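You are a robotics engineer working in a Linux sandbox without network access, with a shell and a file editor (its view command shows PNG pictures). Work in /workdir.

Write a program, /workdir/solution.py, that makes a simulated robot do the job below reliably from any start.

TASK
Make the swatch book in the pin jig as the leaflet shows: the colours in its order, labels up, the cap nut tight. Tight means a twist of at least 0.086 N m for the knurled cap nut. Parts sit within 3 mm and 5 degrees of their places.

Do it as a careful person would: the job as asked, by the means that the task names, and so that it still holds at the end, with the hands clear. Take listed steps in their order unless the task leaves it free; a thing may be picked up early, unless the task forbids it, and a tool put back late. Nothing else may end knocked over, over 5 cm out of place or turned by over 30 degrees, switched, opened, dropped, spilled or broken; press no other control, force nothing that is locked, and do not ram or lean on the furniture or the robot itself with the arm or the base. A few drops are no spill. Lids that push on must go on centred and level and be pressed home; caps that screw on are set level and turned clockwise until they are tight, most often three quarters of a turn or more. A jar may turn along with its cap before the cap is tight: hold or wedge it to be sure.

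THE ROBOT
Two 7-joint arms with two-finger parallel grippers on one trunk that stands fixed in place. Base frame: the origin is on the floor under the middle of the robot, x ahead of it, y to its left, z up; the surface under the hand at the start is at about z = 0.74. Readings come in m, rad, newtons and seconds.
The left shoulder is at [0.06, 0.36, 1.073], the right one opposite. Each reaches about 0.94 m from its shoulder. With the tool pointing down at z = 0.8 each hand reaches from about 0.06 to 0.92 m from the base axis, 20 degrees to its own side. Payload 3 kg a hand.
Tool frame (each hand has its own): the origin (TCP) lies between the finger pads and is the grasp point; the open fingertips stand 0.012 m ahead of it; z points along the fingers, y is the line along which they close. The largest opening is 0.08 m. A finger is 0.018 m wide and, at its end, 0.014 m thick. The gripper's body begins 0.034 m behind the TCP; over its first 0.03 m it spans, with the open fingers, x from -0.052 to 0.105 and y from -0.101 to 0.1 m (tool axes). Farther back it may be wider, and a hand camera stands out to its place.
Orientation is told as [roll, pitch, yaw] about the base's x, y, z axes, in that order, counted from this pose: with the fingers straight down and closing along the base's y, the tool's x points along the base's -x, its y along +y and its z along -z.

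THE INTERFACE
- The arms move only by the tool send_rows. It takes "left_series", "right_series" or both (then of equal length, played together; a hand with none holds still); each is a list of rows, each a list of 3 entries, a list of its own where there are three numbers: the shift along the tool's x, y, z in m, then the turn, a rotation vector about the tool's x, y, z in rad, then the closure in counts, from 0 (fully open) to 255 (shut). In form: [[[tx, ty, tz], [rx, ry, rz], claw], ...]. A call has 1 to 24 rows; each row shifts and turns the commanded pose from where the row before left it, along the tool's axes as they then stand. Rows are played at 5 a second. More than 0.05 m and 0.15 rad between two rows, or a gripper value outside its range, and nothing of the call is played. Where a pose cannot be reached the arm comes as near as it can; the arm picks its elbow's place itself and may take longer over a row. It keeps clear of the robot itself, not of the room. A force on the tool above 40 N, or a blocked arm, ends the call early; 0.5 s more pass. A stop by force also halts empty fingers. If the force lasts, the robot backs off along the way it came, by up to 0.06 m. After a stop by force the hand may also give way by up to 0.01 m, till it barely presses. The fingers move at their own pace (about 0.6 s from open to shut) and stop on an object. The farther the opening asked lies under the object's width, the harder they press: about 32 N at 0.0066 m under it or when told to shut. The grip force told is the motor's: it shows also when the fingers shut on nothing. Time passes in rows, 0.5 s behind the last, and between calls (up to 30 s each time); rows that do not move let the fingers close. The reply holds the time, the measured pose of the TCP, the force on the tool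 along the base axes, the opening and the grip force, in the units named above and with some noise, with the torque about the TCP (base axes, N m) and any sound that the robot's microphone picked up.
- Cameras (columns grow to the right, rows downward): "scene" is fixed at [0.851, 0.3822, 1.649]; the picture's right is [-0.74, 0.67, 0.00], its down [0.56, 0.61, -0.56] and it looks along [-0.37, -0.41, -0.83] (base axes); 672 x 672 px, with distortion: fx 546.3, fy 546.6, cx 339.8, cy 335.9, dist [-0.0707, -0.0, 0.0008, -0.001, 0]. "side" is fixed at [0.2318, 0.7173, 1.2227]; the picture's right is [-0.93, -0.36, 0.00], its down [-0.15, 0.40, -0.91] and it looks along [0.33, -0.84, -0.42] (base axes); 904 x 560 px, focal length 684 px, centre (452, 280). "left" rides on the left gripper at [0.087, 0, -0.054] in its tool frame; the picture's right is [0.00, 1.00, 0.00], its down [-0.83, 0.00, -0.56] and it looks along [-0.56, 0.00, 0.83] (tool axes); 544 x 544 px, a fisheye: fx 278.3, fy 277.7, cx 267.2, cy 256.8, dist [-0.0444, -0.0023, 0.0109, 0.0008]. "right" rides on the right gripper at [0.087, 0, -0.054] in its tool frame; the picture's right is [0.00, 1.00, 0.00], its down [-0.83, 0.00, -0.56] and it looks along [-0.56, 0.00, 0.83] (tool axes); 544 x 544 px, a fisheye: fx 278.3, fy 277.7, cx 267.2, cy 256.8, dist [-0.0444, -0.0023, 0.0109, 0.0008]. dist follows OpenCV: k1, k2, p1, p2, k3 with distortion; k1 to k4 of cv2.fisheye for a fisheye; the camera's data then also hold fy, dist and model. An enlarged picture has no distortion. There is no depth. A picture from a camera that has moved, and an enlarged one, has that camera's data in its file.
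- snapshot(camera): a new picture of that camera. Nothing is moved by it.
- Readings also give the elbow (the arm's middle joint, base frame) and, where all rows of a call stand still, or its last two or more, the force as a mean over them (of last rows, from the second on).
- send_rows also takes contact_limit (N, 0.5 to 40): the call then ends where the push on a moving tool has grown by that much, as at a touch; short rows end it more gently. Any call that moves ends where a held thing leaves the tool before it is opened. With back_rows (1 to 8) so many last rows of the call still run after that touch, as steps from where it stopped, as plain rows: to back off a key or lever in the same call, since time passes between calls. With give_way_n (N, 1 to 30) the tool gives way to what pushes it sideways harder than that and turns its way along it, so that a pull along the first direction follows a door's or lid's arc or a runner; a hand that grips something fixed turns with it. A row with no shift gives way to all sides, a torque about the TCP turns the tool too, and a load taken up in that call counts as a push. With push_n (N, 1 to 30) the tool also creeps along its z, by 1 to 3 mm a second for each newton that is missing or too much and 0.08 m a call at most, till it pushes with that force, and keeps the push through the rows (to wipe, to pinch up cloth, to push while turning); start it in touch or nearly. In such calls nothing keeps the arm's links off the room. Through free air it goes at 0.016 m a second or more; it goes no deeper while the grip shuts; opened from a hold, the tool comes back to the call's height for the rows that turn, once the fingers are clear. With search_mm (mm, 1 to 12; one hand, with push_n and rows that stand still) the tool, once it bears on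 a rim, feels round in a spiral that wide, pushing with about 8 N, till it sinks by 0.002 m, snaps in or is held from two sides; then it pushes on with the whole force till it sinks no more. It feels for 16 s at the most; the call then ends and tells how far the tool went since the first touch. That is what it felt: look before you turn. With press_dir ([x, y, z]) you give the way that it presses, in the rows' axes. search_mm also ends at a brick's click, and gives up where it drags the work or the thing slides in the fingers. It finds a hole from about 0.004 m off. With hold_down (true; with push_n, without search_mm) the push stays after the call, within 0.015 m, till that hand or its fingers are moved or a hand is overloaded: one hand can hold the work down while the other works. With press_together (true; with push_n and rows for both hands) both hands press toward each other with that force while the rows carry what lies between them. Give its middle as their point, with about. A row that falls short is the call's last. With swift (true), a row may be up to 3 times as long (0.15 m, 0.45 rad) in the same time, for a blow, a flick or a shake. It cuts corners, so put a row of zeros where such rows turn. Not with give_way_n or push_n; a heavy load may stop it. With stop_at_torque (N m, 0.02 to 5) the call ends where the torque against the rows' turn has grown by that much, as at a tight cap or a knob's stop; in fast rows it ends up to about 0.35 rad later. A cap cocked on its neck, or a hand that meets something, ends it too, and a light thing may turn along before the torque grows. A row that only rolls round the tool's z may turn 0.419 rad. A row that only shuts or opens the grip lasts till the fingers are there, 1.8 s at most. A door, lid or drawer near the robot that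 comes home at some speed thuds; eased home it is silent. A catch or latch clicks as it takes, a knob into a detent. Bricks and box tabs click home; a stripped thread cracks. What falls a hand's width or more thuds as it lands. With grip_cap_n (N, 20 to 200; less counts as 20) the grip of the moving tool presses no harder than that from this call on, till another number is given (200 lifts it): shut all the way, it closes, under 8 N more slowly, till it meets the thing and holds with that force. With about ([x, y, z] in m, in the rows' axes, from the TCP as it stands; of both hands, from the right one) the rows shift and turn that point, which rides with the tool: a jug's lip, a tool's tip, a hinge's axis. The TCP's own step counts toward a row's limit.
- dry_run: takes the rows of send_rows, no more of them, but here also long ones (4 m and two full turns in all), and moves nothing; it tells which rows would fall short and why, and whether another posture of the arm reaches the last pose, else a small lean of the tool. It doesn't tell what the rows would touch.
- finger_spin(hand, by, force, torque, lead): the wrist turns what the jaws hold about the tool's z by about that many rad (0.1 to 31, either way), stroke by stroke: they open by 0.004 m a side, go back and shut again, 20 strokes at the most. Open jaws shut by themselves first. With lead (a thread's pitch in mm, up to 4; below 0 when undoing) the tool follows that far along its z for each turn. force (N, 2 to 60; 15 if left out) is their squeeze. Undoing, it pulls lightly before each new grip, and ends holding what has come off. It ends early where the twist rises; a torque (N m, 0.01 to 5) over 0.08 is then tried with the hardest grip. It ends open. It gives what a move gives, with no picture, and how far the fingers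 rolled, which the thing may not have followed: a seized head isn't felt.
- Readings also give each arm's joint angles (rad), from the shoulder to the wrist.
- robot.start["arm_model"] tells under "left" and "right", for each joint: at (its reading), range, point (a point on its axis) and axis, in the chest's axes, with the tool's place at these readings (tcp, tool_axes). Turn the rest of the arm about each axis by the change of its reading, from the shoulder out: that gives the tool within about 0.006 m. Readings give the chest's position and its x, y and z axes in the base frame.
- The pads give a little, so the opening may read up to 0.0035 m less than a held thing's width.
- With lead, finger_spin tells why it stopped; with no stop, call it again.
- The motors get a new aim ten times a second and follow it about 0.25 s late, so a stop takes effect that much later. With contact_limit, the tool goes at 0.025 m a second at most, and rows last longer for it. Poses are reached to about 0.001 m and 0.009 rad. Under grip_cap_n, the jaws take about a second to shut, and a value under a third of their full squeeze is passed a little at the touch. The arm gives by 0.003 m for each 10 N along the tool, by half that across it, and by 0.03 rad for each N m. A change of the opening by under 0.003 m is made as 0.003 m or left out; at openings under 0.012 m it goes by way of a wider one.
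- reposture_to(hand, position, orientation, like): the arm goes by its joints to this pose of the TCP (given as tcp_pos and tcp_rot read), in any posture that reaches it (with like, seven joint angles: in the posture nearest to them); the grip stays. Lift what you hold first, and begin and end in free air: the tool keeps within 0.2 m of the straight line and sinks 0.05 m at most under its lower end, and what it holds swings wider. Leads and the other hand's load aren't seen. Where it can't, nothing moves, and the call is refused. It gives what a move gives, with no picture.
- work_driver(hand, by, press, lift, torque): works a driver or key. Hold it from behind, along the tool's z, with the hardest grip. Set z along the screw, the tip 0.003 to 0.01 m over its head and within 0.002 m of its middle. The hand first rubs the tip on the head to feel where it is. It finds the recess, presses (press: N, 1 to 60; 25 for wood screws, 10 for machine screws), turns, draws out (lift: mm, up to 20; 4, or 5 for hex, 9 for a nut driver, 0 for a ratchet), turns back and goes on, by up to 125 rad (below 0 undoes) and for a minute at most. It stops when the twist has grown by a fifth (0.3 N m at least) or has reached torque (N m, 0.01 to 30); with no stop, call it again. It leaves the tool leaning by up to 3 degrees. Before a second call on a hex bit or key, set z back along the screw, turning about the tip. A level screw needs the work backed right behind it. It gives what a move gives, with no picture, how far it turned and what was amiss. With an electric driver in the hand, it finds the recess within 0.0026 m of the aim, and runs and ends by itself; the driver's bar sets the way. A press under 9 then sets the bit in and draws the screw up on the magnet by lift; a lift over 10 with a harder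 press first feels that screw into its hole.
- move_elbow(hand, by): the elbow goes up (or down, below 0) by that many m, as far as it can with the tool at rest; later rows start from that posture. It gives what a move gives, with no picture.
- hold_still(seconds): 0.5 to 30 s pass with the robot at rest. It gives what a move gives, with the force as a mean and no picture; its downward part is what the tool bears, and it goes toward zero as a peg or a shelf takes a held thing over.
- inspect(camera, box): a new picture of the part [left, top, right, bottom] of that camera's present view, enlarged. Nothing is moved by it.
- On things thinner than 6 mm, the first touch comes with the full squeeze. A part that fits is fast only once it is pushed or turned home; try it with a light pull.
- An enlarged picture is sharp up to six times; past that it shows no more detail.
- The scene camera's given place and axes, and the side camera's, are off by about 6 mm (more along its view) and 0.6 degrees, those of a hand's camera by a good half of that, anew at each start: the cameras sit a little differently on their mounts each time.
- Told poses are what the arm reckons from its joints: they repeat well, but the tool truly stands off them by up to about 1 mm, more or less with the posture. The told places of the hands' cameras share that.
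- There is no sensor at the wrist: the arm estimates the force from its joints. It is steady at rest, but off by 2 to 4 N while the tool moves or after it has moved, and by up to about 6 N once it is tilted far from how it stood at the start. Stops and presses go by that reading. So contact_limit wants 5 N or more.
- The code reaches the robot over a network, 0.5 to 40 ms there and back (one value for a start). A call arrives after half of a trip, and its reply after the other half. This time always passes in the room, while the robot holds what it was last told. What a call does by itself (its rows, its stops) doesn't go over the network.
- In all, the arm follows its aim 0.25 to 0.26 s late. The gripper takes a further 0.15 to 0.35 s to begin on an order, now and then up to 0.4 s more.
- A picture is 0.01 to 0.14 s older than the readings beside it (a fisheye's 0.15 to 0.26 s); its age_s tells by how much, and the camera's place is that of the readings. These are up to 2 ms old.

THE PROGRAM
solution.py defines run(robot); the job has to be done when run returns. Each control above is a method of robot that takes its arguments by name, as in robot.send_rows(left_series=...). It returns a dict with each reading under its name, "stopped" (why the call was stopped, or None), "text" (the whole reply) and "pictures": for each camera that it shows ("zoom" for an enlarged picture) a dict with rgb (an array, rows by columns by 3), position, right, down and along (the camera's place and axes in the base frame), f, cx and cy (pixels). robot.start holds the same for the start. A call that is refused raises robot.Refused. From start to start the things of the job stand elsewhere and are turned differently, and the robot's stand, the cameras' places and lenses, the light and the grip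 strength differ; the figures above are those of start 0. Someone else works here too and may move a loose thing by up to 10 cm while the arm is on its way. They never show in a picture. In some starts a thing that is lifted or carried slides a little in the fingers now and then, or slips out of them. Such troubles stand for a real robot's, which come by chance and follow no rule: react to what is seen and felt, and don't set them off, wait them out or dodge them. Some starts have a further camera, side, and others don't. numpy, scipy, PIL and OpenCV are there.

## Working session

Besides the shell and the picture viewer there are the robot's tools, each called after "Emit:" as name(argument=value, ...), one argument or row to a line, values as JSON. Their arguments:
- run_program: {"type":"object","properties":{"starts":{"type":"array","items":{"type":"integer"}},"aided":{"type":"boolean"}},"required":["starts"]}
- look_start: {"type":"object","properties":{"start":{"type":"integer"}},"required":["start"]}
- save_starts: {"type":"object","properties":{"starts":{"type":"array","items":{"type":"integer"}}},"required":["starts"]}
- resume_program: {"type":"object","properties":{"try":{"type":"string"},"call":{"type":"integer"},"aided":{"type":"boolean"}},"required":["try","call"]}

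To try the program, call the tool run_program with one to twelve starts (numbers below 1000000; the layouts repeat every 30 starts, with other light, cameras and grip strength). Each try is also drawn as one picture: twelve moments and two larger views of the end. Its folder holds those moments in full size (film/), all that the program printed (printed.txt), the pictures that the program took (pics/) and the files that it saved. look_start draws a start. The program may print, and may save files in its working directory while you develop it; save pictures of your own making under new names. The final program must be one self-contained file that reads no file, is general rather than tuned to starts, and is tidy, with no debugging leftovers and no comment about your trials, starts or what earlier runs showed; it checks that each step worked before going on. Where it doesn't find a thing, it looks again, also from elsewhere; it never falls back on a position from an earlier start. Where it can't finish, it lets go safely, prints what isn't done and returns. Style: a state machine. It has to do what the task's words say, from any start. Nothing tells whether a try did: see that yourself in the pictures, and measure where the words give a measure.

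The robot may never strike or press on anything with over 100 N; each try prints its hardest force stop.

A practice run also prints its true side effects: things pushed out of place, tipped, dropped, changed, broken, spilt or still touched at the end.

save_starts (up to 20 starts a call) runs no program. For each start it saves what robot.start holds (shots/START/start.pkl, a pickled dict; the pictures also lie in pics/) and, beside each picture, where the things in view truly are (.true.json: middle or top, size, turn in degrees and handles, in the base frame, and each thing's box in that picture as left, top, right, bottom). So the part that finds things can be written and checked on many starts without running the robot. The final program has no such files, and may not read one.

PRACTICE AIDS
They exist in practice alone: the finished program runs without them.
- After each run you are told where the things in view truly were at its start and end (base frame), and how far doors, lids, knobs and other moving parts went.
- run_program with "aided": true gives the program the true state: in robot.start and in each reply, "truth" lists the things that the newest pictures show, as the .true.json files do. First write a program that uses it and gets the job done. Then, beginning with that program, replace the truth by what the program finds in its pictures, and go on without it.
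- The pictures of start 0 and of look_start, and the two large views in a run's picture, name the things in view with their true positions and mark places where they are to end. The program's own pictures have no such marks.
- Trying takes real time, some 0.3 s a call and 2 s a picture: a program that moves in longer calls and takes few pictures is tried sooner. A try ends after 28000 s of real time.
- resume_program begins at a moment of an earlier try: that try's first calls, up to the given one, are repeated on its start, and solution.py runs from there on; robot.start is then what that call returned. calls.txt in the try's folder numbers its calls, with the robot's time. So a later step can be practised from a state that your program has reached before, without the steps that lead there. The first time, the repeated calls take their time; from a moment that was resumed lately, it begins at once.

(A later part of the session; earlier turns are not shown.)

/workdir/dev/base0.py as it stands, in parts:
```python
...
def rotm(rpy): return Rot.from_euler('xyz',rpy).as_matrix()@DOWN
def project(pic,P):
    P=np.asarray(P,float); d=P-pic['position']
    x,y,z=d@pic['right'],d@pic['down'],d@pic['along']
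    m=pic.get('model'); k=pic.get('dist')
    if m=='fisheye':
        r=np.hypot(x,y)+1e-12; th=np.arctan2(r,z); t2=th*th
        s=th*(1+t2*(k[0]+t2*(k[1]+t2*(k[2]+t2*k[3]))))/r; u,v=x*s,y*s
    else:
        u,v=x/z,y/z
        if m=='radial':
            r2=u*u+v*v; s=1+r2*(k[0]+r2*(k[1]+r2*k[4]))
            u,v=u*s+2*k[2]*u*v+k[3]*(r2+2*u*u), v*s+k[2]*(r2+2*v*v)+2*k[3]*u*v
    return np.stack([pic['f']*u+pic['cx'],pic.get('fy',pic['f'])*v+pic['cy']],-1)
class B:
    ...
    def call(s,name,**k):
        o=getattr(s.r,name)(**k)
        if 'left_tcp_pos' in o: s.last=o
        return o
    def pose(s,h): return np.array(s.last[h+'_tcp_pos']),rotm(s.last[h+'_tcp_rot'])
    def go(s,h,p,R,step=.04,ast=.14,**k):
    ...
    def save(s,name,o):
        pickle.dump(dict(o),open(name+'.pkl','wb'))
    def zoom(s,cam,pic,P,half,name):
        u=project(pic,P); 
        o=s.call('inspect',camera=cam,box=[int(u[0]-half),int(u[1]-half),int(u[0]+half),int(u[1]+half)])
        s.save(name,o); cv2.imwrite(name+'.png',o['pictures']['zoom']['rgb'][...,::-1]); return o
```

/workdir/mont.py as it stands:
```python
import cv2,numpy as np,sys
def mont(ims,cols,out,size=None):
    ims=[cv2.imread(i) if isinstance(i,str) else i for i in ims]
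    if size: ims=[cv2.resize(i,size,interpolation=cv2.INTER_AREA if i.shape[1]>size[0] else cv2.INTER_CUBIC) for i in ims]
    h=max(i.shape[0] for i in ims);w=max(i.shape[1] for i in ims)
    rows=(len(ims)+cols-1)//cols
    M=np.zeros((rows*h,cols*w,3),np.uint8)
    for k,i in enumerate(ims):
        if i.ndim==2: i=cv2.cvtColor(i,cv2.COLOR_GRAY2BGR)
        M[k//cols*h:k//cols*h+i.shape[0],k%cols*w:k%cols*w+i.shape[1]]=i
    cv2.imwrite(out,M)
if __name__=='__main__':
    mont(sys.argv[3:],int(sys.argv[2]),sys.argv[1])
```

```bash
cd /workdir; python3 - <<'E'
s=open('dev/base0.py').read()
s=s.replace("u=project(pic,P); \n","u=project(pic,P); H,W=pic['rgb'].shape[:2]; u=np.clip(u,half,[W-half,H-half])\n")
open('dev/base0.py','w').write(s)
E
cat > dev/e2.py <<'E'
def run(robot):
    b=B(robot)
    J=np.array([.62,-.07,.755])
    t0=time.time()
    poses=[([.64,-.07,.84],[0,0,0]),([.70,-.07,.88],[0,0,0]),([.62,-.07,.84],[0,0,-1.3]),([.62,-.07,.84],[0,0,1.2]),([.57,-.07,.82],[0,-.2,0])]
    for i,(p,r) in enumerate(poses):
        o=b.go('left',p,rotm(r)); print('move',time.time()-t0,o['t'],o['left_tcp_pos'],o['left_tcp_rot'])
        o=b.call('hold_still',seconds=.5); print(o['left_tcp_pos'],o['left_tcp_rot']); b.save(f'p{i}',o)
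        o=b.call('snapshot',camera='left'); pic=o['pictures']['left']; b.save(f'f{i}',o); print('snap',time.time()-t0)
        b.zoom('left',pic,J+[-.055,0,0],85,f'za{i}')
        b.zoom('left',pic,J+[.055,0,0],70,f'zb{i}'); print('zoom',time.time()-t0)
    b.go('left',[.62,-.07,.84],rotm([0,0,0]))
    def row(t,r=[0,0,0],n=1):
        o=b.call('send_rows',left_series=[[t,r,0]]*n); print(t,r,o['t'],o['left_tcp_pos'],o['left_tcp_rot'],o['left_ft_force'],round(time.time()-t0,1))
    for i in range(3): row([0,0,0])
    for i in range(6): row([.0003,0,0])
    for i in range(6): row([-.0003,0,0])
    for i in range(6): row([0,.0003,0])
    for i in range(6): row([0,-.0003,0])
    for i in range(6): row([0,0,.002])
    for i in range(3): row([0,0,-.002])
    b.go('left',[.55,.2,1.0],rotm([0,0,0]))
    for i,(p,r) in enumerate([([.55,-.21,.85],[0,0,0]),([.45,-.19,.82],[0,0,0]),([.66,-.335,.80],[0,0,0]),([.56,-.417,.80],[0,0,0])]):
        b.go('right',p,rotm(r)); o=b.call('hold_still',seconds=.5); b.save(f'rp{i}',o)
        o=b.call('snapshot',camera='right'); pic=o['pictures']['right']; b.save(f'rf{i}',o)
        b.zoom('right',pic,[[.50,-.2,.76],[.479,-.172,.776],[.585,-.333,.756],[.49,-.42,.756]][i],[130,50,90,90][i],f'rz{i}')
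E
cat dev/base0.py dev/e2.py > solution.py
```

```text
(no output)
```

Emit:
run_program(
  starts=[0],
)

```text
start 0: the program ran to its end; ended at 58 s after 79 calls; force stops 0; side effects: none; picture: runs/004_start0/film.png
truly, at the start (base frame, m): back cover middle [0.51, -0.211, 0.775], turned 39.0 degrees; sample board middle [0.514, 0.159, 0.755], turned -87.0 degrees; sample board middle [0.54, -0.417, 0.755], turned -87.0 degrees; sample board middle [0.696, -0.409, 0.755], turned -89.0 degrees; sample board middle [0.67, 0.167, 0.755], turned -86.0 degrees; sample board middle [0.532, -0.253, 0.755], turned -88.0 degrees; sample board middle [0.518, 0.077, 0.755], turned -88.0 degrees; sample board middle [0.692, -0.327, 0.755], turned -86.0 degrees; sample board middle [0.674, 0.085, 0.755], turned -88.0 degrees; sample board middle [0.51, 0.241, 0.755], turned -87.0 degrees; sample board middle [0.536, -0.335, 0.755], turned -87.0 degrees; sample board middle [0.665, 0.249, 0.755], turned -88.0 degrees; title cover middle [0.688, -0.245, 0.755], turned -87.0 degrees; knurled cap nut middle [0.44, -0.323, 0.746], turned 71.0 degrees; stitcher flywheel middle [0.59, -0.588, 1.195], turned to -0.0 degrees (shut 0.0, open 360.0); stitcher driver middle [0.484, -0.686, 1.034], slid to -0.0 (shut 0.0, open 0.028)
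truly, at the end (base frame, m): back cover middle [0.51, -0.211, 0.775], turned 39.0 degrees; sample board middle [0.514, 0.159, 0.755], turned -87.0 degrees; sample board middle [0.54, -0.417, 0.755], turned -87.0 degrees; sample board middle [0.696, -0.409, 0.755], turned -89.0 degrees; sample board middle [0.67, 0.167, 0.755], turned -86.0 degrees; sample board middle [0.532, -0.253, 0.755], turned -88.0 degrees; sample board middle [0.518, 0.077, 0.755], turned -88.0 degrees; sample board middle [0.692, -0.327, 0.755], turned -86.0 degrees; sample board middle [0.674, 0.085, 0.755], turned -88.0 degrees; sample board middle [0.51, 0.241, 0.755], turned -87.0 degrees; sample board middle [0.536, -0.335, 0.755], turned -87.0 degrees; sample board middle [0.665, 0.249, 0.755], turned -88.0 degrees; title cover middle [0.688, -0.245, 0.755], turned -87.0 degrees; knurled cap nut middle [0.44, -0.323, 0.746], turned 71.0 degrees; drying rack middle [0.614, -0.331, 0.747], turned -87.0 degrees; back board middle [0.557, 0.38, 0.829], turned -90.0 degrees
truly, parts that move: stitcher flywheel turns from 0 (shut) to 360 (open) degrees: -0 at the start, -0 to -0 on the way, -0 at the end; stitcher driver slides from 0 (shut) to 28 (open) mm: -0 at the start, -0 to -0 on the way, -0 at the end
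19, -0.0697, 0.8406] [-0.002, 0.0, 0.0] [-0.5, 0.1, 0.7] 48.8
[-0.0003, 0, 0] [0, 0, 0] 27.3 [0.619, -0.0697, 0.8406] [-0.002, 0.0, 0.0] [-0.4, 0.1, 0.7] 49.4
[-0.0003, 0, 0] [0, 0, 0] 28.0 [0.619, -0.0697, 0.8406] [-0.002, 0.0, 0.0] [-0.4, 0.1, 0.7] 50.2
[-0.0003, 0, 0] [0, 0, 0] 28.8 [0.6204, -0.0696, 0.8407] [-0.002, 0.0, 0.0] [-1.2, -1.3, 0.6] 50.8
[-0.0003, 0, 0] [0, 0, 0] 29.5 [0.6203, -0.0697, 0.8405] [-0.002, 0.0, 0.0] [-1.2, -1.3, 0.6] 53.6
[0, 0.0003, 0] [0, 0, 0] 30.2 [0.6204, -0.0697, 0.8406] [-0.002, 0.0, 0.0] [-1.1, -1.2, 0.6] 54.3
[0, 0.0003, 0] [0, 0, 0] 30.9 [0.6203, -0.0697, 0.8406] [-0.002, 0.0, 0.0] [-1.1, -1.2, 0.6] 54.8
[0, 0.0003, 0] [0, 0, 0] 31.6 [0.6207, -0.0685, 0.8405] [-0.002, 0.0, 0.0] [-0.3, -1.1, -0.2] 55.5
[0, 0.0003, 0] [0, 0, 0] 32.3 [0.6206, -0.0686, 0.8404] [-0.002, 0.0, 0.0] [-0.3, -1.1, -0.2] 56.1
[0, 0.0003, 0] [0, 0, 0] 33.1 [0.6207, -0.0686, 0.8405] [-0.002, 0.0, 0.0] [-0.3, -1.1, -0.2] 56.7
[0, 0.0003, 0] [0, 0, 0] 33.8 [0.62, -0.0677, 0.8403] [-0.002, 0.0, 0.0] [0.5, -1.0, -0.9] 57.4
[0, -0.0003, 0] [0, 0, 0] 34.5 [0.62, -0.0678, 0.8405] [-0.002, 0.0, 0.0] [0.5, -1.0, -0.8] 59.8
[0, -0.0003, 0] [0, 0, 0] 35.2 [0.6207, -0.0686, 0.8405] [-0.002, 0.0, 0.0] [0.0, -0.7, -0.8] 60.4
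[0, -0.0003, 0] [0, 0, 0] 35.9 [0.6206, -0.0686, 0.8404] [-0.002, 0.0, 0.0] [0.0, -0.7, -0.9] 61.2
[0, -0.0003, 0] [0, 0, 0] 36.6 [0.6207, -0.0686, 0.8405] [-0.002, 0.0, 0.0] [0.0, -0.7, -0.8] 61.9
[0, -0.0003, 0] [0, 0, 0] 37.4 [0.6196, -0.0692, 0.8403] [-0.002, 0.0, 0.0] [1.2, 0.5, 0.1] 62.7
[0, -0.0003, 0] [0, 0, 0] 38.1 [0.6197, -0.0692, 0.8404] [-0.002, 0.0, 0.0] [1.2, 0.4, 0.1] 63.3
[0, 0, 0.002] [0, 0, 0] 38.8 [0.6208, -0.0701, 0.8385] [-0.002, 0.0, 0.0] [0.8, 0.7, -1.2] 63.9
[0, 0, 0.002] [0, 0, 0] 39.5 [0.6199, -0.0694, 0.8359] [-0.002, 0.0, 0.0] [0.6, 0.8, -1.1] 66.5
[0, 0, 0.002] [0, 0, 0] 40.2 [0.62, -0.0692, 0.834] [-0.002, 0.0, 0.0] [-0.7, -1.0, -1.1] 67.2
[0, 0, 0.002] [0, 0, 0] 41.0 [0.6199, -0.0693, 0.8319] [-0.002, 0.0, 0.0] [-1.3, -0.2, 0.0] 68.0
[0, 0, 0.002] [0, 0, 0] 41.7 [0.6202, -0.0693, 0.8308] [-0.002, 0.0, 0.0] [-1.4, 0.6, -0.7] 68.7
[0, 0, 0.002] [0, 0, 0] 42.4 [0.6202, -0.0693, 0.8281] [-0.002, 0.0, 0.0] [-3.5, 0.4, 0.0] 69.4
[0, 0, -0.002] [0, 0, 0] 43.1 [0.6204, -0.0694, 0.8305] [-0.002, 0.0, 0.0] [-1.6, 1.3, 1.5] 69.9
[0, 0, -0.002] [0, 0, 0] 43.8 [0.6203, -0.0693, 0.8325] [-0.002, 0.0, 0.0] [-2.7, 0.3, 0.2] 70.6
[0, 0, -0.002] [0, 0, 0] 44.5 [0.6204, -0.0693, 0.8347] [-0.002, 0.0, 0.0] [-1.5, 0.0, -2.0] 72.9
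```

```bash
cd /workdir/runs/004_start0; head -32 printed.txt; python3 ../../mont.py ../../v/a.png 4 za0.png zb0.png za1.png zb1.png za2.png zb2.png za4.png zb4.png rz0.png rz1.png rz2.png rz3.png
```

```text
move 2.408329486846924 2.2 [0.6393, -0.0704, 0.8406] [0.0, 0.002, 0.0]
[0.639, -0.07, 0.84] [0.0, -0.002, 0.0]
snap 4.818256616592407
zoom 6.901487827301025
move 7.582815885543823 4.3 [0.7007, -0.0708, 0.8795] [0.0, 0.002, 0.0]
[0.7007, -0.0704, 0.8797] [0.0, -0.002, 0.0]
snap 10.53074598312378
zoom 12.866905450820923
move 14.4961097240448 7.9 [0.6197, -0.0699, 0.8397] [-0.004, 0.0, -1.302]
[0.6197, -0.0701, 0.8398] [-0.005, 0.0, -1.297]
snap 16.966229677200317
zoom 19.304853200912476
move 22.424360752105713 13.2 [0.62, -0.0704, 0.8394] [0.0, 0.0, 1.199]
[0.6201, -0.0702, 0.8395] [0.0, 0.0, 1.194]
snap 25.80081868171692
zoom 28.07445979118347
move 30.50458574295044 16.7 [0.5701, -0.0701, 0.8203] [0.002, -0.197, 0.002]
[0.5697, -0.0701, 0.8202] [0.002, -0.199, 0.003]
snap 32.92628622055054
zoom 36.833873987197876
[0, 0, 0] [0, 0, 0] 19.4 [0.6198, -0.0689, 0.8408] [-0.002, 0.0, 0.0] [-0.5, 0.1, 0.2] 40.7
[0, 0, 0] [0, 0, 0] 20.1 [0.6198, -0.0689, 0.8409] [-0.002, 0.0, 0.0] [-0.5, 0.1, 0.2] 41.2
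[0, 0, 0] [0, 0, 0] 20.9 [0.6198, -0.0689, 0.8408] [-0.002, 0.0, 0.0] [-0.5, 0.1, 0.2] 41.8
[0.0003, 0, 0] [0, 0, 0] 21.6 [0.6198, -0.0689, 0.8408] [-0.002, 0.0, 0.0] [-0.5, 0.1, 0.2] 42.4
[0.0003, 0, 0] [0, 0, 0] 22.3 [0.6198, -0.0689, 0.8409] [-0.002, 0.0, 0.0] [-0.5, 0.1, 0.2] 43.0
[0.0003, 0, 0] [0, 0, 0] 23.0 [0.6198, -0.0689, 0.8409] [-0.002, 0.0, 0.0] [-0.5, 0.1, 0.2] 43.5
[0.0003, 0, 0] [0, 0, 0] 23.7 [0.619, -0.0698, 0.8406] [-0.002, 0.0, 0.0] [-0.4, 0.1, 0.7] 44.0
[0.0003, 0, 0] [0, 0, 0] 24.4 [0.619, -0.0698, 0.8407] [-0.002, 0.0, 0.0] [-0.4, 0.1, 0.7] 47.1
[0.0003, 0, 0] [0, 0, 0] 25.2 [0.619, -0.0698, 0.8406] [-0.002, 0.0, 0.0] [-0.4, 0.1, 0.7] 47.8
[-0.0003, 0, 0] [0, 0, 0] 25.9 [0.619, -0.0698, 0.8406] [-0.002, 0.0, 0.0] [-0.4, 0.1, 0.7] 48.3
[-0.0003, 0, 0] [0, 0, 0] 26.6 [0.619, -0.0697, 0.8406] [-0.002, 0.0, 0.0] [-0.5, 0.1, 0.7] 48.8
[-0.0003, 0, 0] [0, 0, 0] 27.3 [0.619, -0.0697, 0.8406] [-0.002, 0.0, 0.0] [-0.4, 0.1, 0.7] 49.4
```

View /workdir/v/a.png

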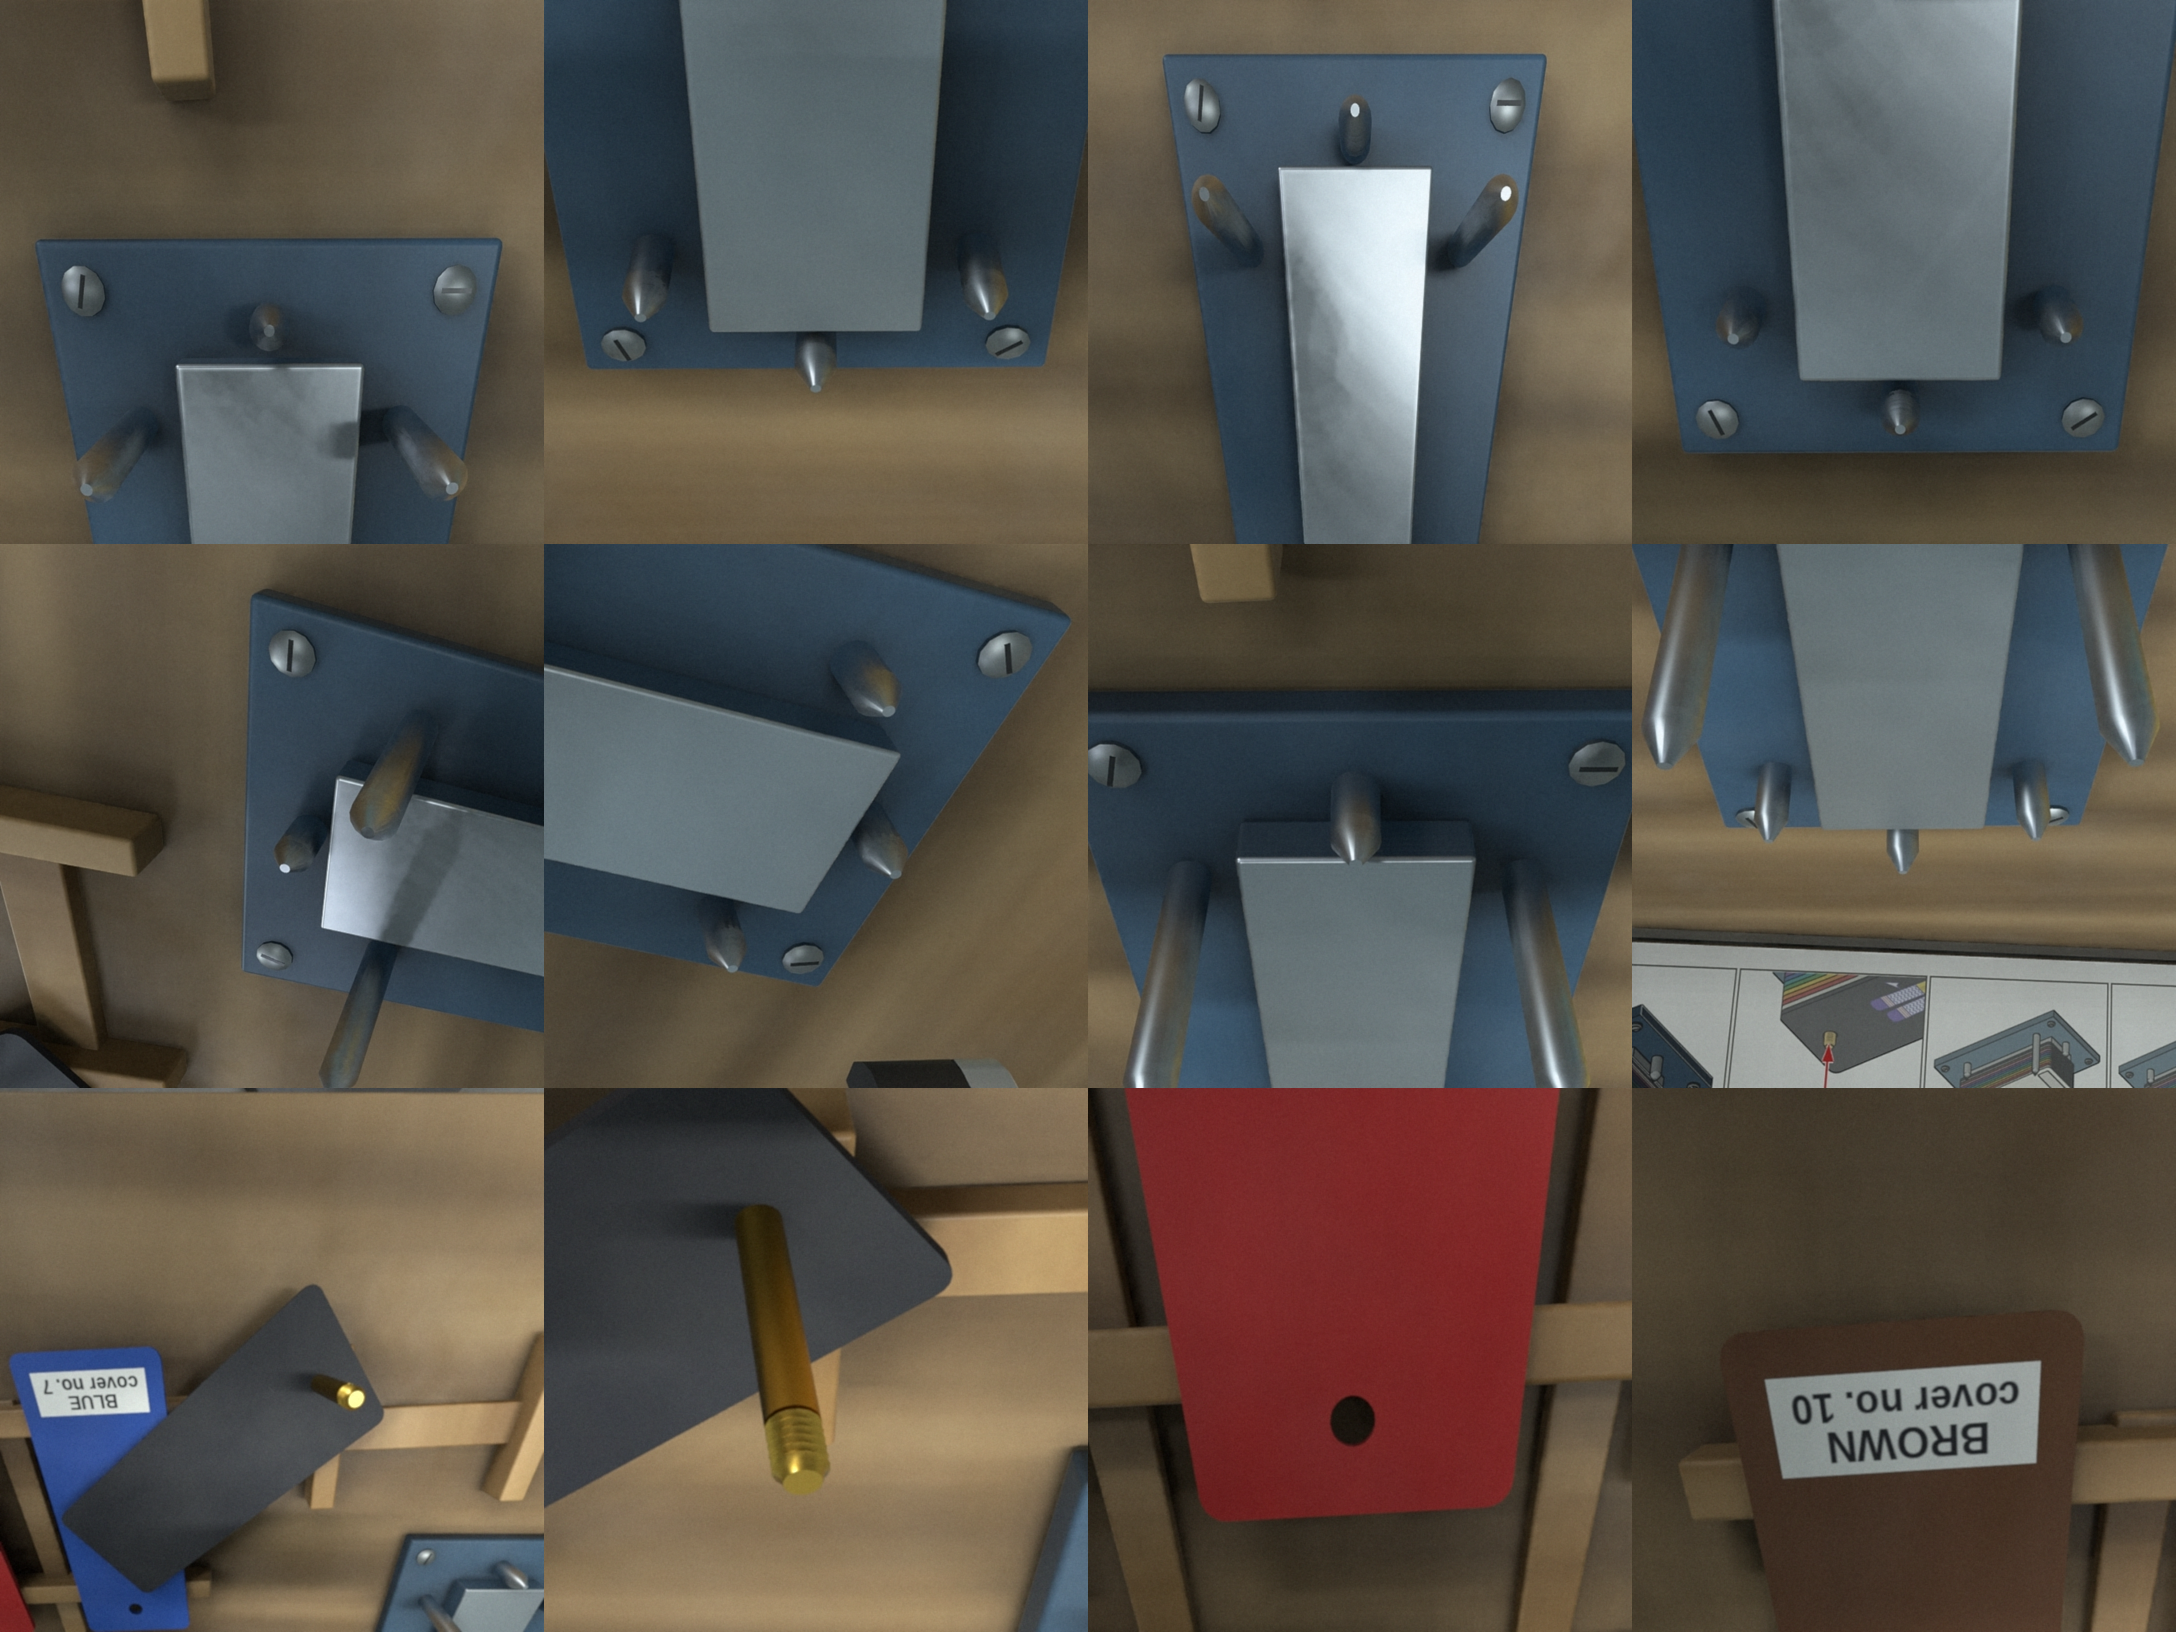

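```bash
cd /workdir; cat > dev/tri.py <<'E'
import sys; sys.path.insert(0,'dev')
from base0 import *
from scipy.optimize import least_squares
np.set_printoptions(precision=4,suppress=True)
D='runs/004_start0/'
def L(n): 
    p=pickle.load(open(D+n+'.pkl','rb'))['pictures']; return list(p.values())[0]
obs={'za0':((0,0),dict(p0=(37,240),p1=(502,239),b0=(177,366),b1=(362,366),e0=(269,331),t0=(86,490),t1=(453,488),s0=(83,291),s1=(455,291))),
'zb0':((544,0),dict(b2=(710,331),b3=(921,330),p2=(588,367),p3=(1046,365),u0=(640,317),u1=(991,316),e1=(815,388))),
'za1':((1088,0),dict(p0=(1164,55),p1=(1546,56),b0=(1279,168),b1=(1431,169),e0=(1355,109),t0=(1204,193),t1=(1506,193),s0=(1202,105),s1=(1508,104))),
'zb1':((1632,0),dict(b2=(1799,380),b3=(2001,379),p2=(1684,452),p3=(2117,451),u0=(1733,338),u1=(2066,337),e1=(1900,429))),
'za2':((0,544),dict(p0=(251,598),p1=(243,971),b0=(337,776),b1=(321,927),e0=(284,868))),
'zb2':((544,544),dict(b2=(900,755),b3=(801,912),p2=(1070,621),p3=(819,985),u0=(888,710),e1=(896,874),u1=(733,968))),
'za4':((1088,544),dict(b0=(1237,859),b1=(1475,859),e0=(1357,861))),
'zb4':((1632,544),dict(b2=(1820,828),b3=(1983,826),p2=(1727,826),p3=(2081,824),t0=(1664,765),t1=(2139,762),u0=(1769,838),u1=(2038,836),e1=(1903,872)))}
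pics={n:L(n) for n in obs}
names=sorted({k for o in obs.values() for k in o[1]})
def corr(p,x):
    q=dict(p); R=np.array([p['right'],p['down'],p['along']]).T
    q['position']=p['position']+R@x[:3]; R=R@Rot.from_rotvec(x[3:6]).as_matrix()
    q['right'],q['down'],q['along']=R.T; return q
def res(x):
    P=dict(zip(names,x[6:].reshape(-1,3))); r=[]
    for n,(o,d) in obs.items():
        q=corr(pics[n],x)
        for k,u in d.items(): r+=list(project(q,P[k])-(np.array(u)-o))
    return np.r_[r,x[:3]/.003,x[3:6]/.005]
s=least_squares(res,np.r_[np.zeros(6),np.tile([.62,-.07,.76],len(names))])
print(s.x[:6],np.std(s.fun))
P=s.x[6:].reshape(-1,3); c=P[[names.index(k) for k in('p0','p1','p2','p3')]].mean(0); print(c)
for n,p in zip(names,P): print(n,np.round((p-c)*1000,1))
for n in ('f0','za0','zb0'): print({k:v for k,v in L(n).items() if k!='rgb'})
for i in range(5):
    o=pickle.load(open(D+f'p{i}.pkl','rb')); p=L(f'f{i}'); R=rotm(o['left_tcp_rot']); print(R.T@(p['position']-o['left_tcp_pos']),R.T@p['right'],R.T@p['along'])
def hit(p,u,z):
    d=p['along']+p['right']*(u[0]-p['cx'])/p['f']+p['down']*(u[1]-p['cy'])/p['f']; return p['position']+d*(z-p['position'][2])/d[2]
for n,c in (('rz2',(.57,-.335)),('rz3',(.5,-.417)),('rz0',(.51,-.21))):
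    p=L(n); k=.00015 if n!='rz0' else .00025
    gx,gy=np.meshgrid(np.arange(-300,300)*k,np.arange(-300,300)*k,indexing='ij'); a=np.radians(3)
    u=project(p,np.stack([c[0]+gx*np.cos(a)-gy*np.sin(a),c[1]+gx*np.sin(a)+gy*np.cos(a),gx*0+.7564],-1)).astype(np.float32)
    cv2.imwrite(f'v/{n}.png',cv2.remap(p['rgb'][...,::-1],u[...,0],u[...,1],cv2.INTER_LINEAR))
E
python3 dev/tri.py; python3 mont.py v/a.png 3 v/rz2.png v/rz3.png v/rz0.png
```

```text
[-0.0535  0.03   -0.1218 -0.2381  0.2783  0.1257] 44.039807663907425
[ 0.654  -0.0799  0.8366]
b0 [-84.6 -12.6  11.5]
b1 [-96.4  17.6  54.4]
b2 [68.6 -4.5 47.6]
b3 [ 8.4 16.3 95.7]
e0 [-100.6    1.8   39.5]
e1 [39.7  5.7 85.2]
p0 [-104.4  -33.7 -159. ]
p1 [-113.    27.    80.1]
p2 [217.1 -20.9 -34.6]
p3 [  0.4  27.7 113.5]
s0 [-97.1 -32.9  -6.6]
s1 [-105.5   55.2   24.1]
t0 [-81.8 -44.   76.6]
t1 [-88.5  25.5  95.3]
u0 [ 77.1 -16.4  31.5]
u1 [-11.6  19.1 107.1]
{'position': array([ 0.5519, -0.0695,  0.893 ]), 'right': array([ 0.0011,  1.    , -0.0014]), 'down': array([ 0.8268, -0.0002,  0.5625]), 'along': array([ 0.5625, -0.0018, -0.8268]), 'f': 278.3, 'cx': 267.2, 'cy': 256.8, 'fy': 277.7, 'dist': array([-0.0444, -0.0023,  0.0109,  0.0008]), 'model': 'fisheye', 'age_s': 0.229}
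{'position': array([ 0.5519, -0.0695,  0.893 ]), 'right': array([ 0.0011,  1.    , -0.0014]), 'down': array([ 0.8268, -0.0002,  0.5625]), 'along': array([ 0.5625, -0.0018, -0.8268]), 'f': 568.0, 'cx': 275.8, 'cy': 655.5, 'age_s': 0.226}
{'position': array([ 0.5519, -0.0695,  0.893 ]), 'right': array([ 0.0011,  1.    , -0.0014]), 'down': array([ 0.8268, -0.0002,  0.5625]), 'along': array([ 0.5625, -0.0018, -0.8268]), 'f': 994.1, 'cx': 276.8, 'cy': 127.3, 'age_s': 0.232}
[ 0.087   0.0005 -0.0532] [-0.0011  1.      0.0014] [-0.5608 -0.0018  0.8279]
[ 0.0871  0.0006 -0.0532] [-0.0014  1.      0.0011] [-0.5609 -0.0017  0.8278]
[ 0.0874 -0.0002 -0.053 ] [-0.0022  1.0001  0.0015] [-0.5619 -0.0024  0.8273]
[ 0.0864  0.0007 -0.0534] [-0.0012  1.     -0.0001] [-0.5612 -0.0007  0.8277]
[ 0.0873  0.0005 -0.0532] [-0.0016  1.      0.0009] [-0.561  -0.0017  0.8278]
```

View /workdir/v/a.png

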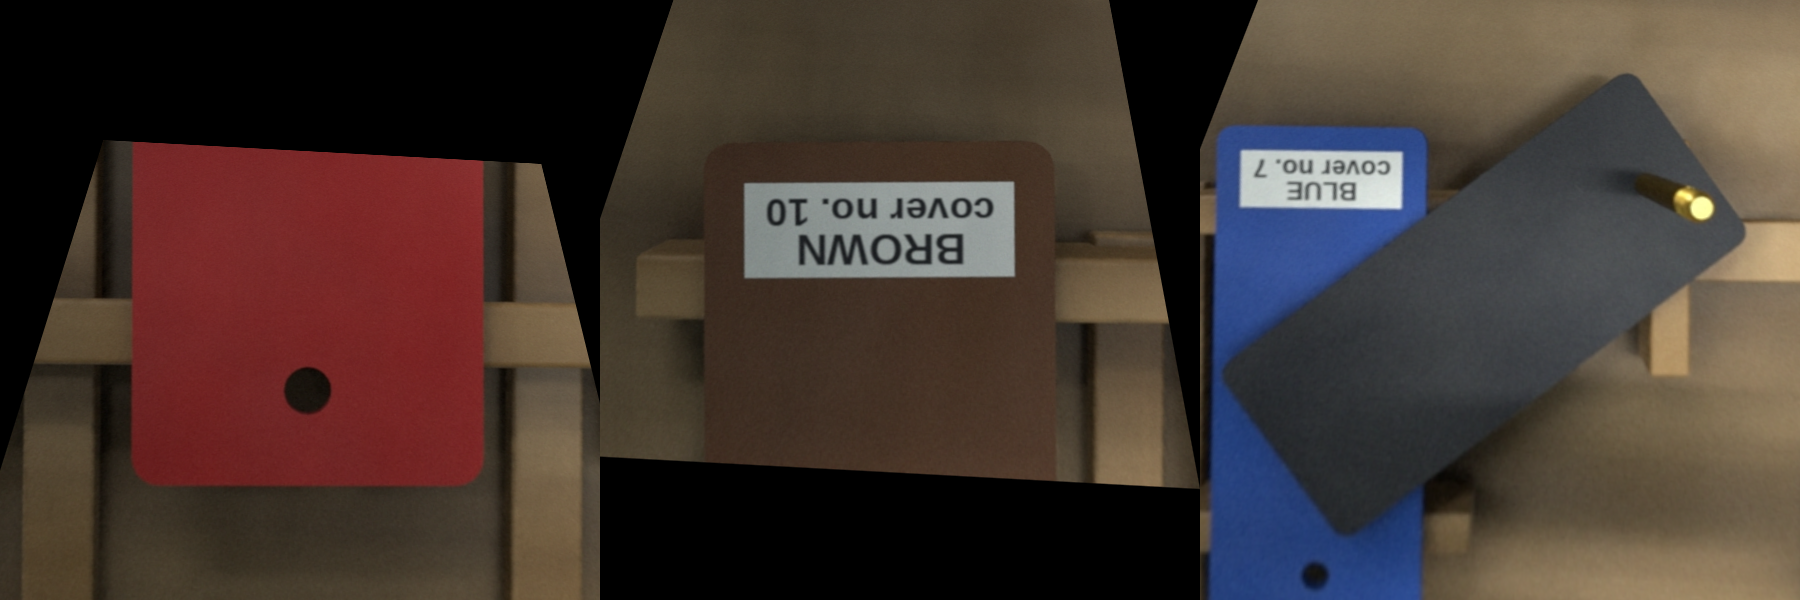

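```bash
cd /workdir; python3 - <<'E'
s=open('dev/tri.py').read()
s=s.replace("dict(p0=(251,598),p1=(243,971),b0=(337,776),b1=(321,927)","dict(p1=(251,598),p0=(243,971),b1=(337,776),b0=(321,927)")
s=s.replace("dict(b2=(900,755),b3=(801,912),p2=(1070,621),p3=(819,985),u0=(888,710),e1=(896,874),u1=(733,968))","dict(b3=(900,755),b2=(801,912),p3=(1070,621),p2=(819,985),u1=(888,710),e1=(896,874),u0=(733,968))")
s=s[:s.index("for n in ('f0'")]
s+='''
for i in range(0,30,3):
    d=pickle.load(open(f'shots/{i}/start.pkl','rb'))
    for h in ('left','right'):
        p=d['pictures'][h]; R=rotm(d[h+'_tcp_rot']); print(i,h,R.T@(p['position']-d[h+'_tcp_pos']),R.T@p['along'],p['f'],p['cx'],p['cy'],p.get('model'),p['rgb'].shape)
'''
open('dev/tri.py','w').write(s)
E
python3 dev/tri.py
```

```text
[ 0.0009 -0.0033  0.0036 -0.0024  0.0024  0.0031] 0.6891071371034218
[ 0.6282 -0.0697  0.7452]
b0 [-60.  -19.6  10.2]
b1 [-59.8  19.5  10.1]
b2 [ 60.6 -19.9   9.7]
b3 [60.2 19.8 10. ]
e0 [-67.1   0.   18. ]
e1 [67.2  0.  17.9]
p0 [-81.5 -47.2   0.1]
p1 [-81.4  47.2   0.3]
p2 [ 81.9 -47.6  -0.5]
p3 [81.1 47.6  0.1]
s0 [-73.  -38.9   2. ]
s1 [-72.8  38.7   2.6]
t0 [-46.5 -30.5  48.9]
t1 [-46.5  30.8  48.7]
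u0 [ 48.8 -30.7  17.6]
u1 [48.6 30.8 17.7]
0 left [ 0.0868  0.0005 -0.0532] [-0.561  -0.0016  0.8278] 278.3 267.2 256.8 fisheye (544, 544, 3)
0 right [ 0.0868 -0.0011 -0.0538] [-0.5617 -0.0018  0.8274] 278.3 267.2 256.8 fisheye (544, 544, 3)
3 left [ 0.0857 -0.0005 -0.0529] [-0.5621  0.0001  0.8271] 278.3 267.2 256.8 fisheye (544, 544, 3)
3 right [ 0.0866  0.0014 -0.0541] [-0.5615 -0.0003  0.8274] 278.3 267.2 256.8 fisheye (544, 544, 3)
6 left [ 0.086  -0.0007 -0.053 ] [-0.5622 -0.0011  0.8269] 278.3 267.2 256.8 fisheye (544, 544, 3)
6 right [ 0.0863  0.0011 -0.0539] [-0.5621 -0.0011  0.827 ] 278.3 267.2 256.8 fisheye (544, 544, 3)
9 left [ 0.0863 -0.0011 -0.0525] [-0.5621 -0.001   0.827 ] 278.3 267.2 256.8 fisheye (544, 544, 3)
9 right [ 0.0856  0.0012 -0.0538] [-0.5614 -0.0009  0.8276] 278.3 267.2 256.8 fisheye (544, 544, 3)
12 left [ 0.0866 -0.0009 -0.0525] [-0.5635 -0.0006  0.8261] 278.3 267.2 256.8 fisheye (544, 544, 3)
12 right [ 0.085   0.0002 -0.0537] [-0.5629  0.0017  0.8266] 278.3 267.2 256.8 fisheye (544, 544, 3)
15 left [ 0.0869  0.0011 -0.0526] [-0.5612  0.002   0.8276] 278.3 267.2 256.8 fisheye (544, 544, 3)
15 right [ 0.0877 -0.0011 -0.0542] [-0.561   0.0015  0.8278] 278.3 267.2 256.8 fisheye (544, 544, 3)
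18 left [ 0.0869  0.0009 -0.053 ] [-0.5639 -0.003   0.8258] 278.3 267.2 256.8 fisheye (544, 544, 3)
18 right [ 0.0879 -0.0009 -0.0539] [-0.5639 -0.004   0.8258] 278.3 267.2 256.8 fisheye (544, 544, 3)
21 left [ 0.0858  0.0003 -0.0529] [-0.5617  0.001   0.8274] 278.3 267.2 256.8 fisheye (544, 544, 3)
21 right [ 0.0872  0.0009 -0.0537] [-0.5631  0.0013  0.8265] 278.3 267.2 256.8 fisheye (544, 544, 3)
24 left [ 0.0869  0.001  -0.0528] [-0.5624 -0.0002  0.8269] 278.3 267.2 256.8 fisheye (544, 544, 3)
24 right [ 0.0879 -0.0007 -0.0537] [-0.5629 -0.0016  0.8265] 278.3 267.2 256.8 fisheye (544, 544, 3)
27 left [ 0.0872 -0.0008 -0.0528] [-0.5629  0.0008  0.8265] 278.3 267.2 256.8 fisheye (544, 544, 3)
27 right [ 0.0849 -0.0002 -0.0539] [-0.5623  0.0011  0.827 ] 278.3 267.2 256.8 fisheye (544, 544, 3)
```

```bash
cd /workdir; cat > dev/base1.py <<'E'
def T_(p,R=None):
    T=np.eye(4); T[:3,3]=p
    if R is not None: T[:3,:3]=R
    return T
def P_(x,y,z,r=0,p=0,w=0): return T_([x,y,z],rotm([r,p,w]))
def cl(w): return int(round(np.clip((.08-w)/.08*255,0,255)))
class C(B):
    def __init__(s,robot):
        B.__init__(s,robot); s.cmd={h:s.T(h) for h in('left','right')}; s.t0=time.time()
    def T(s,h): return T_(*s.pose(h))
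    def rows(s,h,goals,step,ast,claw=None):
        rows=[]; A=s.cmd[h]
        if claw is not None: s.claw[h]=claw
        for G in goals:
            rv=Rot.from_matrix(A[:3,:3].T@G[:3,:3]).as_rotvec(); d=G[:3,3]-A[:3,3]
            n=int(max(1,np.ceil(max(np.linalg.norm(d)/step,np.linalg.norm(rv)/ast))))
            for i in range(n):
                Ri=A[:3,:3]@Rot.from_rotvec(rv*i/n).as_matrix()
                rows.append([(Ri.T@d/n).tolist(),(rv/n).tolist(),s.claw[h]])
            A=G
        s.cmd[h]=A; return rows
    def mv(s,tag='',step=.035,ast=.13,rest=2,claw=None,opt={},**goals):
        R={h:s.rows(h,g if isinstance(g,list) else [g],step,ast,claw) for h,g in goals.items()}
        n=max(map(len,R.values()))+rest
        for h in R: R[h]+=[[[0,0,0],[0,0,0],s.claw[h]]]*(n-len(R[h]))
        for i in range(0,n,24):
            o=s.call('send_rows',**{h+'_series':r[i:i+24] for h,r in R.items()},**opt)
            ex=[l for l in o['text'].split('\n') if not l.startswith(('t:','left_','right_','chest')) and 'joints allow' not in l]
            if ex: print('   !!',ex)
            if o['stopped']:
                print('STOP',o['stopped'])
                for h in R: s.cmd[h]=s.T(h)
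                break
        for h in R:
            M=s.T(h); e=(M[:3,3]-s.cmd[h][:3,3])*1000; er=Rot.from_matrix(M[:3,:3]@s.cmd[h][:3,:3].T).as_rotvec()*1000
            print(tag,h[0],o['t'],round(time.time()-s.t0),'e',np.round(e,1),np.round(er),'w',o[h+'_gripper_width'],o[h+'_grip_force'],'F',o[h+'_ft_force'],'q',np.round(o[h+'_joint angles'],2).tolist())
            if np.linalg.norm(e)>4: s.cmd[h]=M
        return o
    def grip(s,h,w,tag='grip',**opt): return s.mv(tag,claw=cl(w),rest=1,opt=opt,**{h:s.cmd[h]})
    def snap(s,cam,name,near=None):
        o=s.call('snapshot',camera=cam); o=dict(o); o['last']=dict(s.last); s.save(name,o); cv2.imwrite(name+'.png',o['pictures'][cam]['rgb'][...,::-1])
        if near is not None:
            for t in o.get('truth',[]):
                if np.linalg.norm(np.array(t['centre'])-near)<.07: print('   T',t['name'],t['centre'],t.get('yaw'),t.get('tilt'),t.get('foot_top_z'))
        return o['pictures'][cam]
    def side(s,name,P,half=70):
        o=s.zoom('side',s.r.start['pictures']['side'],P,half,name)
        for t in o.get('truth',[]):
            if np.linalg.norm(np.array(t['centre'])-P)<.07: print('   T',t['name'],t['centre'],t.get('yaw'),t.get('tilt'),t.get('foot_top_z'))
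E
cat > dev/e3.py <<'E'
def run(robot):
    b=C(robot); Jx,Jy=.6282,-.0697; J=np.array([Jx,Jy,.78])
    b.mv('park',left=P_(.5,.2,1.0))
    a=np.radians(129); px,py=.51+.0485*np.cos(a),-.211+.0485*np.sin(a)
    b.mv('over',right=P_(px,py,.85,0,0,a),claw=cl(.04))
    b.snap('right','c0')
    b.mv('down',right=P_(px,py,.783,0,0,a),step=.02)
    b.grip('right',0,grip_cap_n=30)
    b.mv('lift',right=P_(px,py,.84,0,0,a),step=.015)
    b.snap('right','c1',np.array([px,py,.84]))
    b.mv('carry',right=P_(Jx+.0485,Jy,.84),step=.025)
    b.snap('right','c2',np.array([Jx,Jy,.83])); b.side('s0',J)
    b.mv('set',right=P_(Jx+.0485,Jy,.7865),step=.005,opt=dict(contact_limit=8))
    b.side('s1',J)
    b.grip('right',.04)
    b.mv('up',right=P_(Jx+.0485,Jy,.86),claw=0)
    b.snap('right','c3',J)
    x,y,w=.54,-.417,np.radians(3)
    gx,gy=x+.015*np.cos(w),y+.015*np.sin(w)
    b.mv('over',right=P_(gx,gy,.82,0,0,w),claw=cl(.066))
    b.snap('right','b0')
    b.mv('down',right=P_(gx,gy,.7602,0,0,w),step=.02)
    b.snap('right','b1')
    b.grip('right',.048,grip_cap_n=20)
    b.mv('lift',right=P_(gx,gy,.83,0,0,w),step=.02)
    b.snap('right','b2',np.array([x,y,.82]))
    b.mv('carry',right=[P_(Jx+.015,Jy,.83),P_(Jx+.015,Jy,.806)])
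    b.snap('right','b3',J); b.side('s2',J)
    b.mv('thread',right=P_(Jx+.015,Jy,.794),step=.002,opt=dict(contact_limit=8))
    b.snap('right','b4',J); b.side('s3',J)
    b.mv('lower',right=P_(Jx+.015,Jy,.766),step=.005,opt=dict(contact_limit=8))
    b.side('s4',J)
    b.grip('right',.066)
    b.mv('up',right=P_(Jx+.015,Jy,.84))
    b.snap('right','b5',J)
    x,y,w=.536,-.335,np.radians(3)
    gx,gy=x-.015*np.cos(w),y-.015*np.sin(w)
    b.mv('over',right=P_(gx,gy,.82,0,0,w),claw=cl(.066))
    b.mv('down',right=P_(gx,gy,.7602,0,0,w),step=.02)
    b.grip('right',.048,grip_cap_n=20)
    b.mv('lift',right=P_(gx,gy,.90,0,0,w),step=.02)
    H=np.array([.53,-.07,.92])
    b.mv('turn',right=P_(H[0]-.015,H[1]-.005,H[2],np.pi/2,0,0),left=P_(H[0]+.015,H[1]+.06,H[2],-np.pi/2,0,0))
    b.snap('left','h0',H); b.snap('right','h1'); b.snap('side','h2'); b.snap('scene','h3')
E
cat dev/base0.py dev/base1.py dev/e3.py > solution.py
```

```text
(no output)
```

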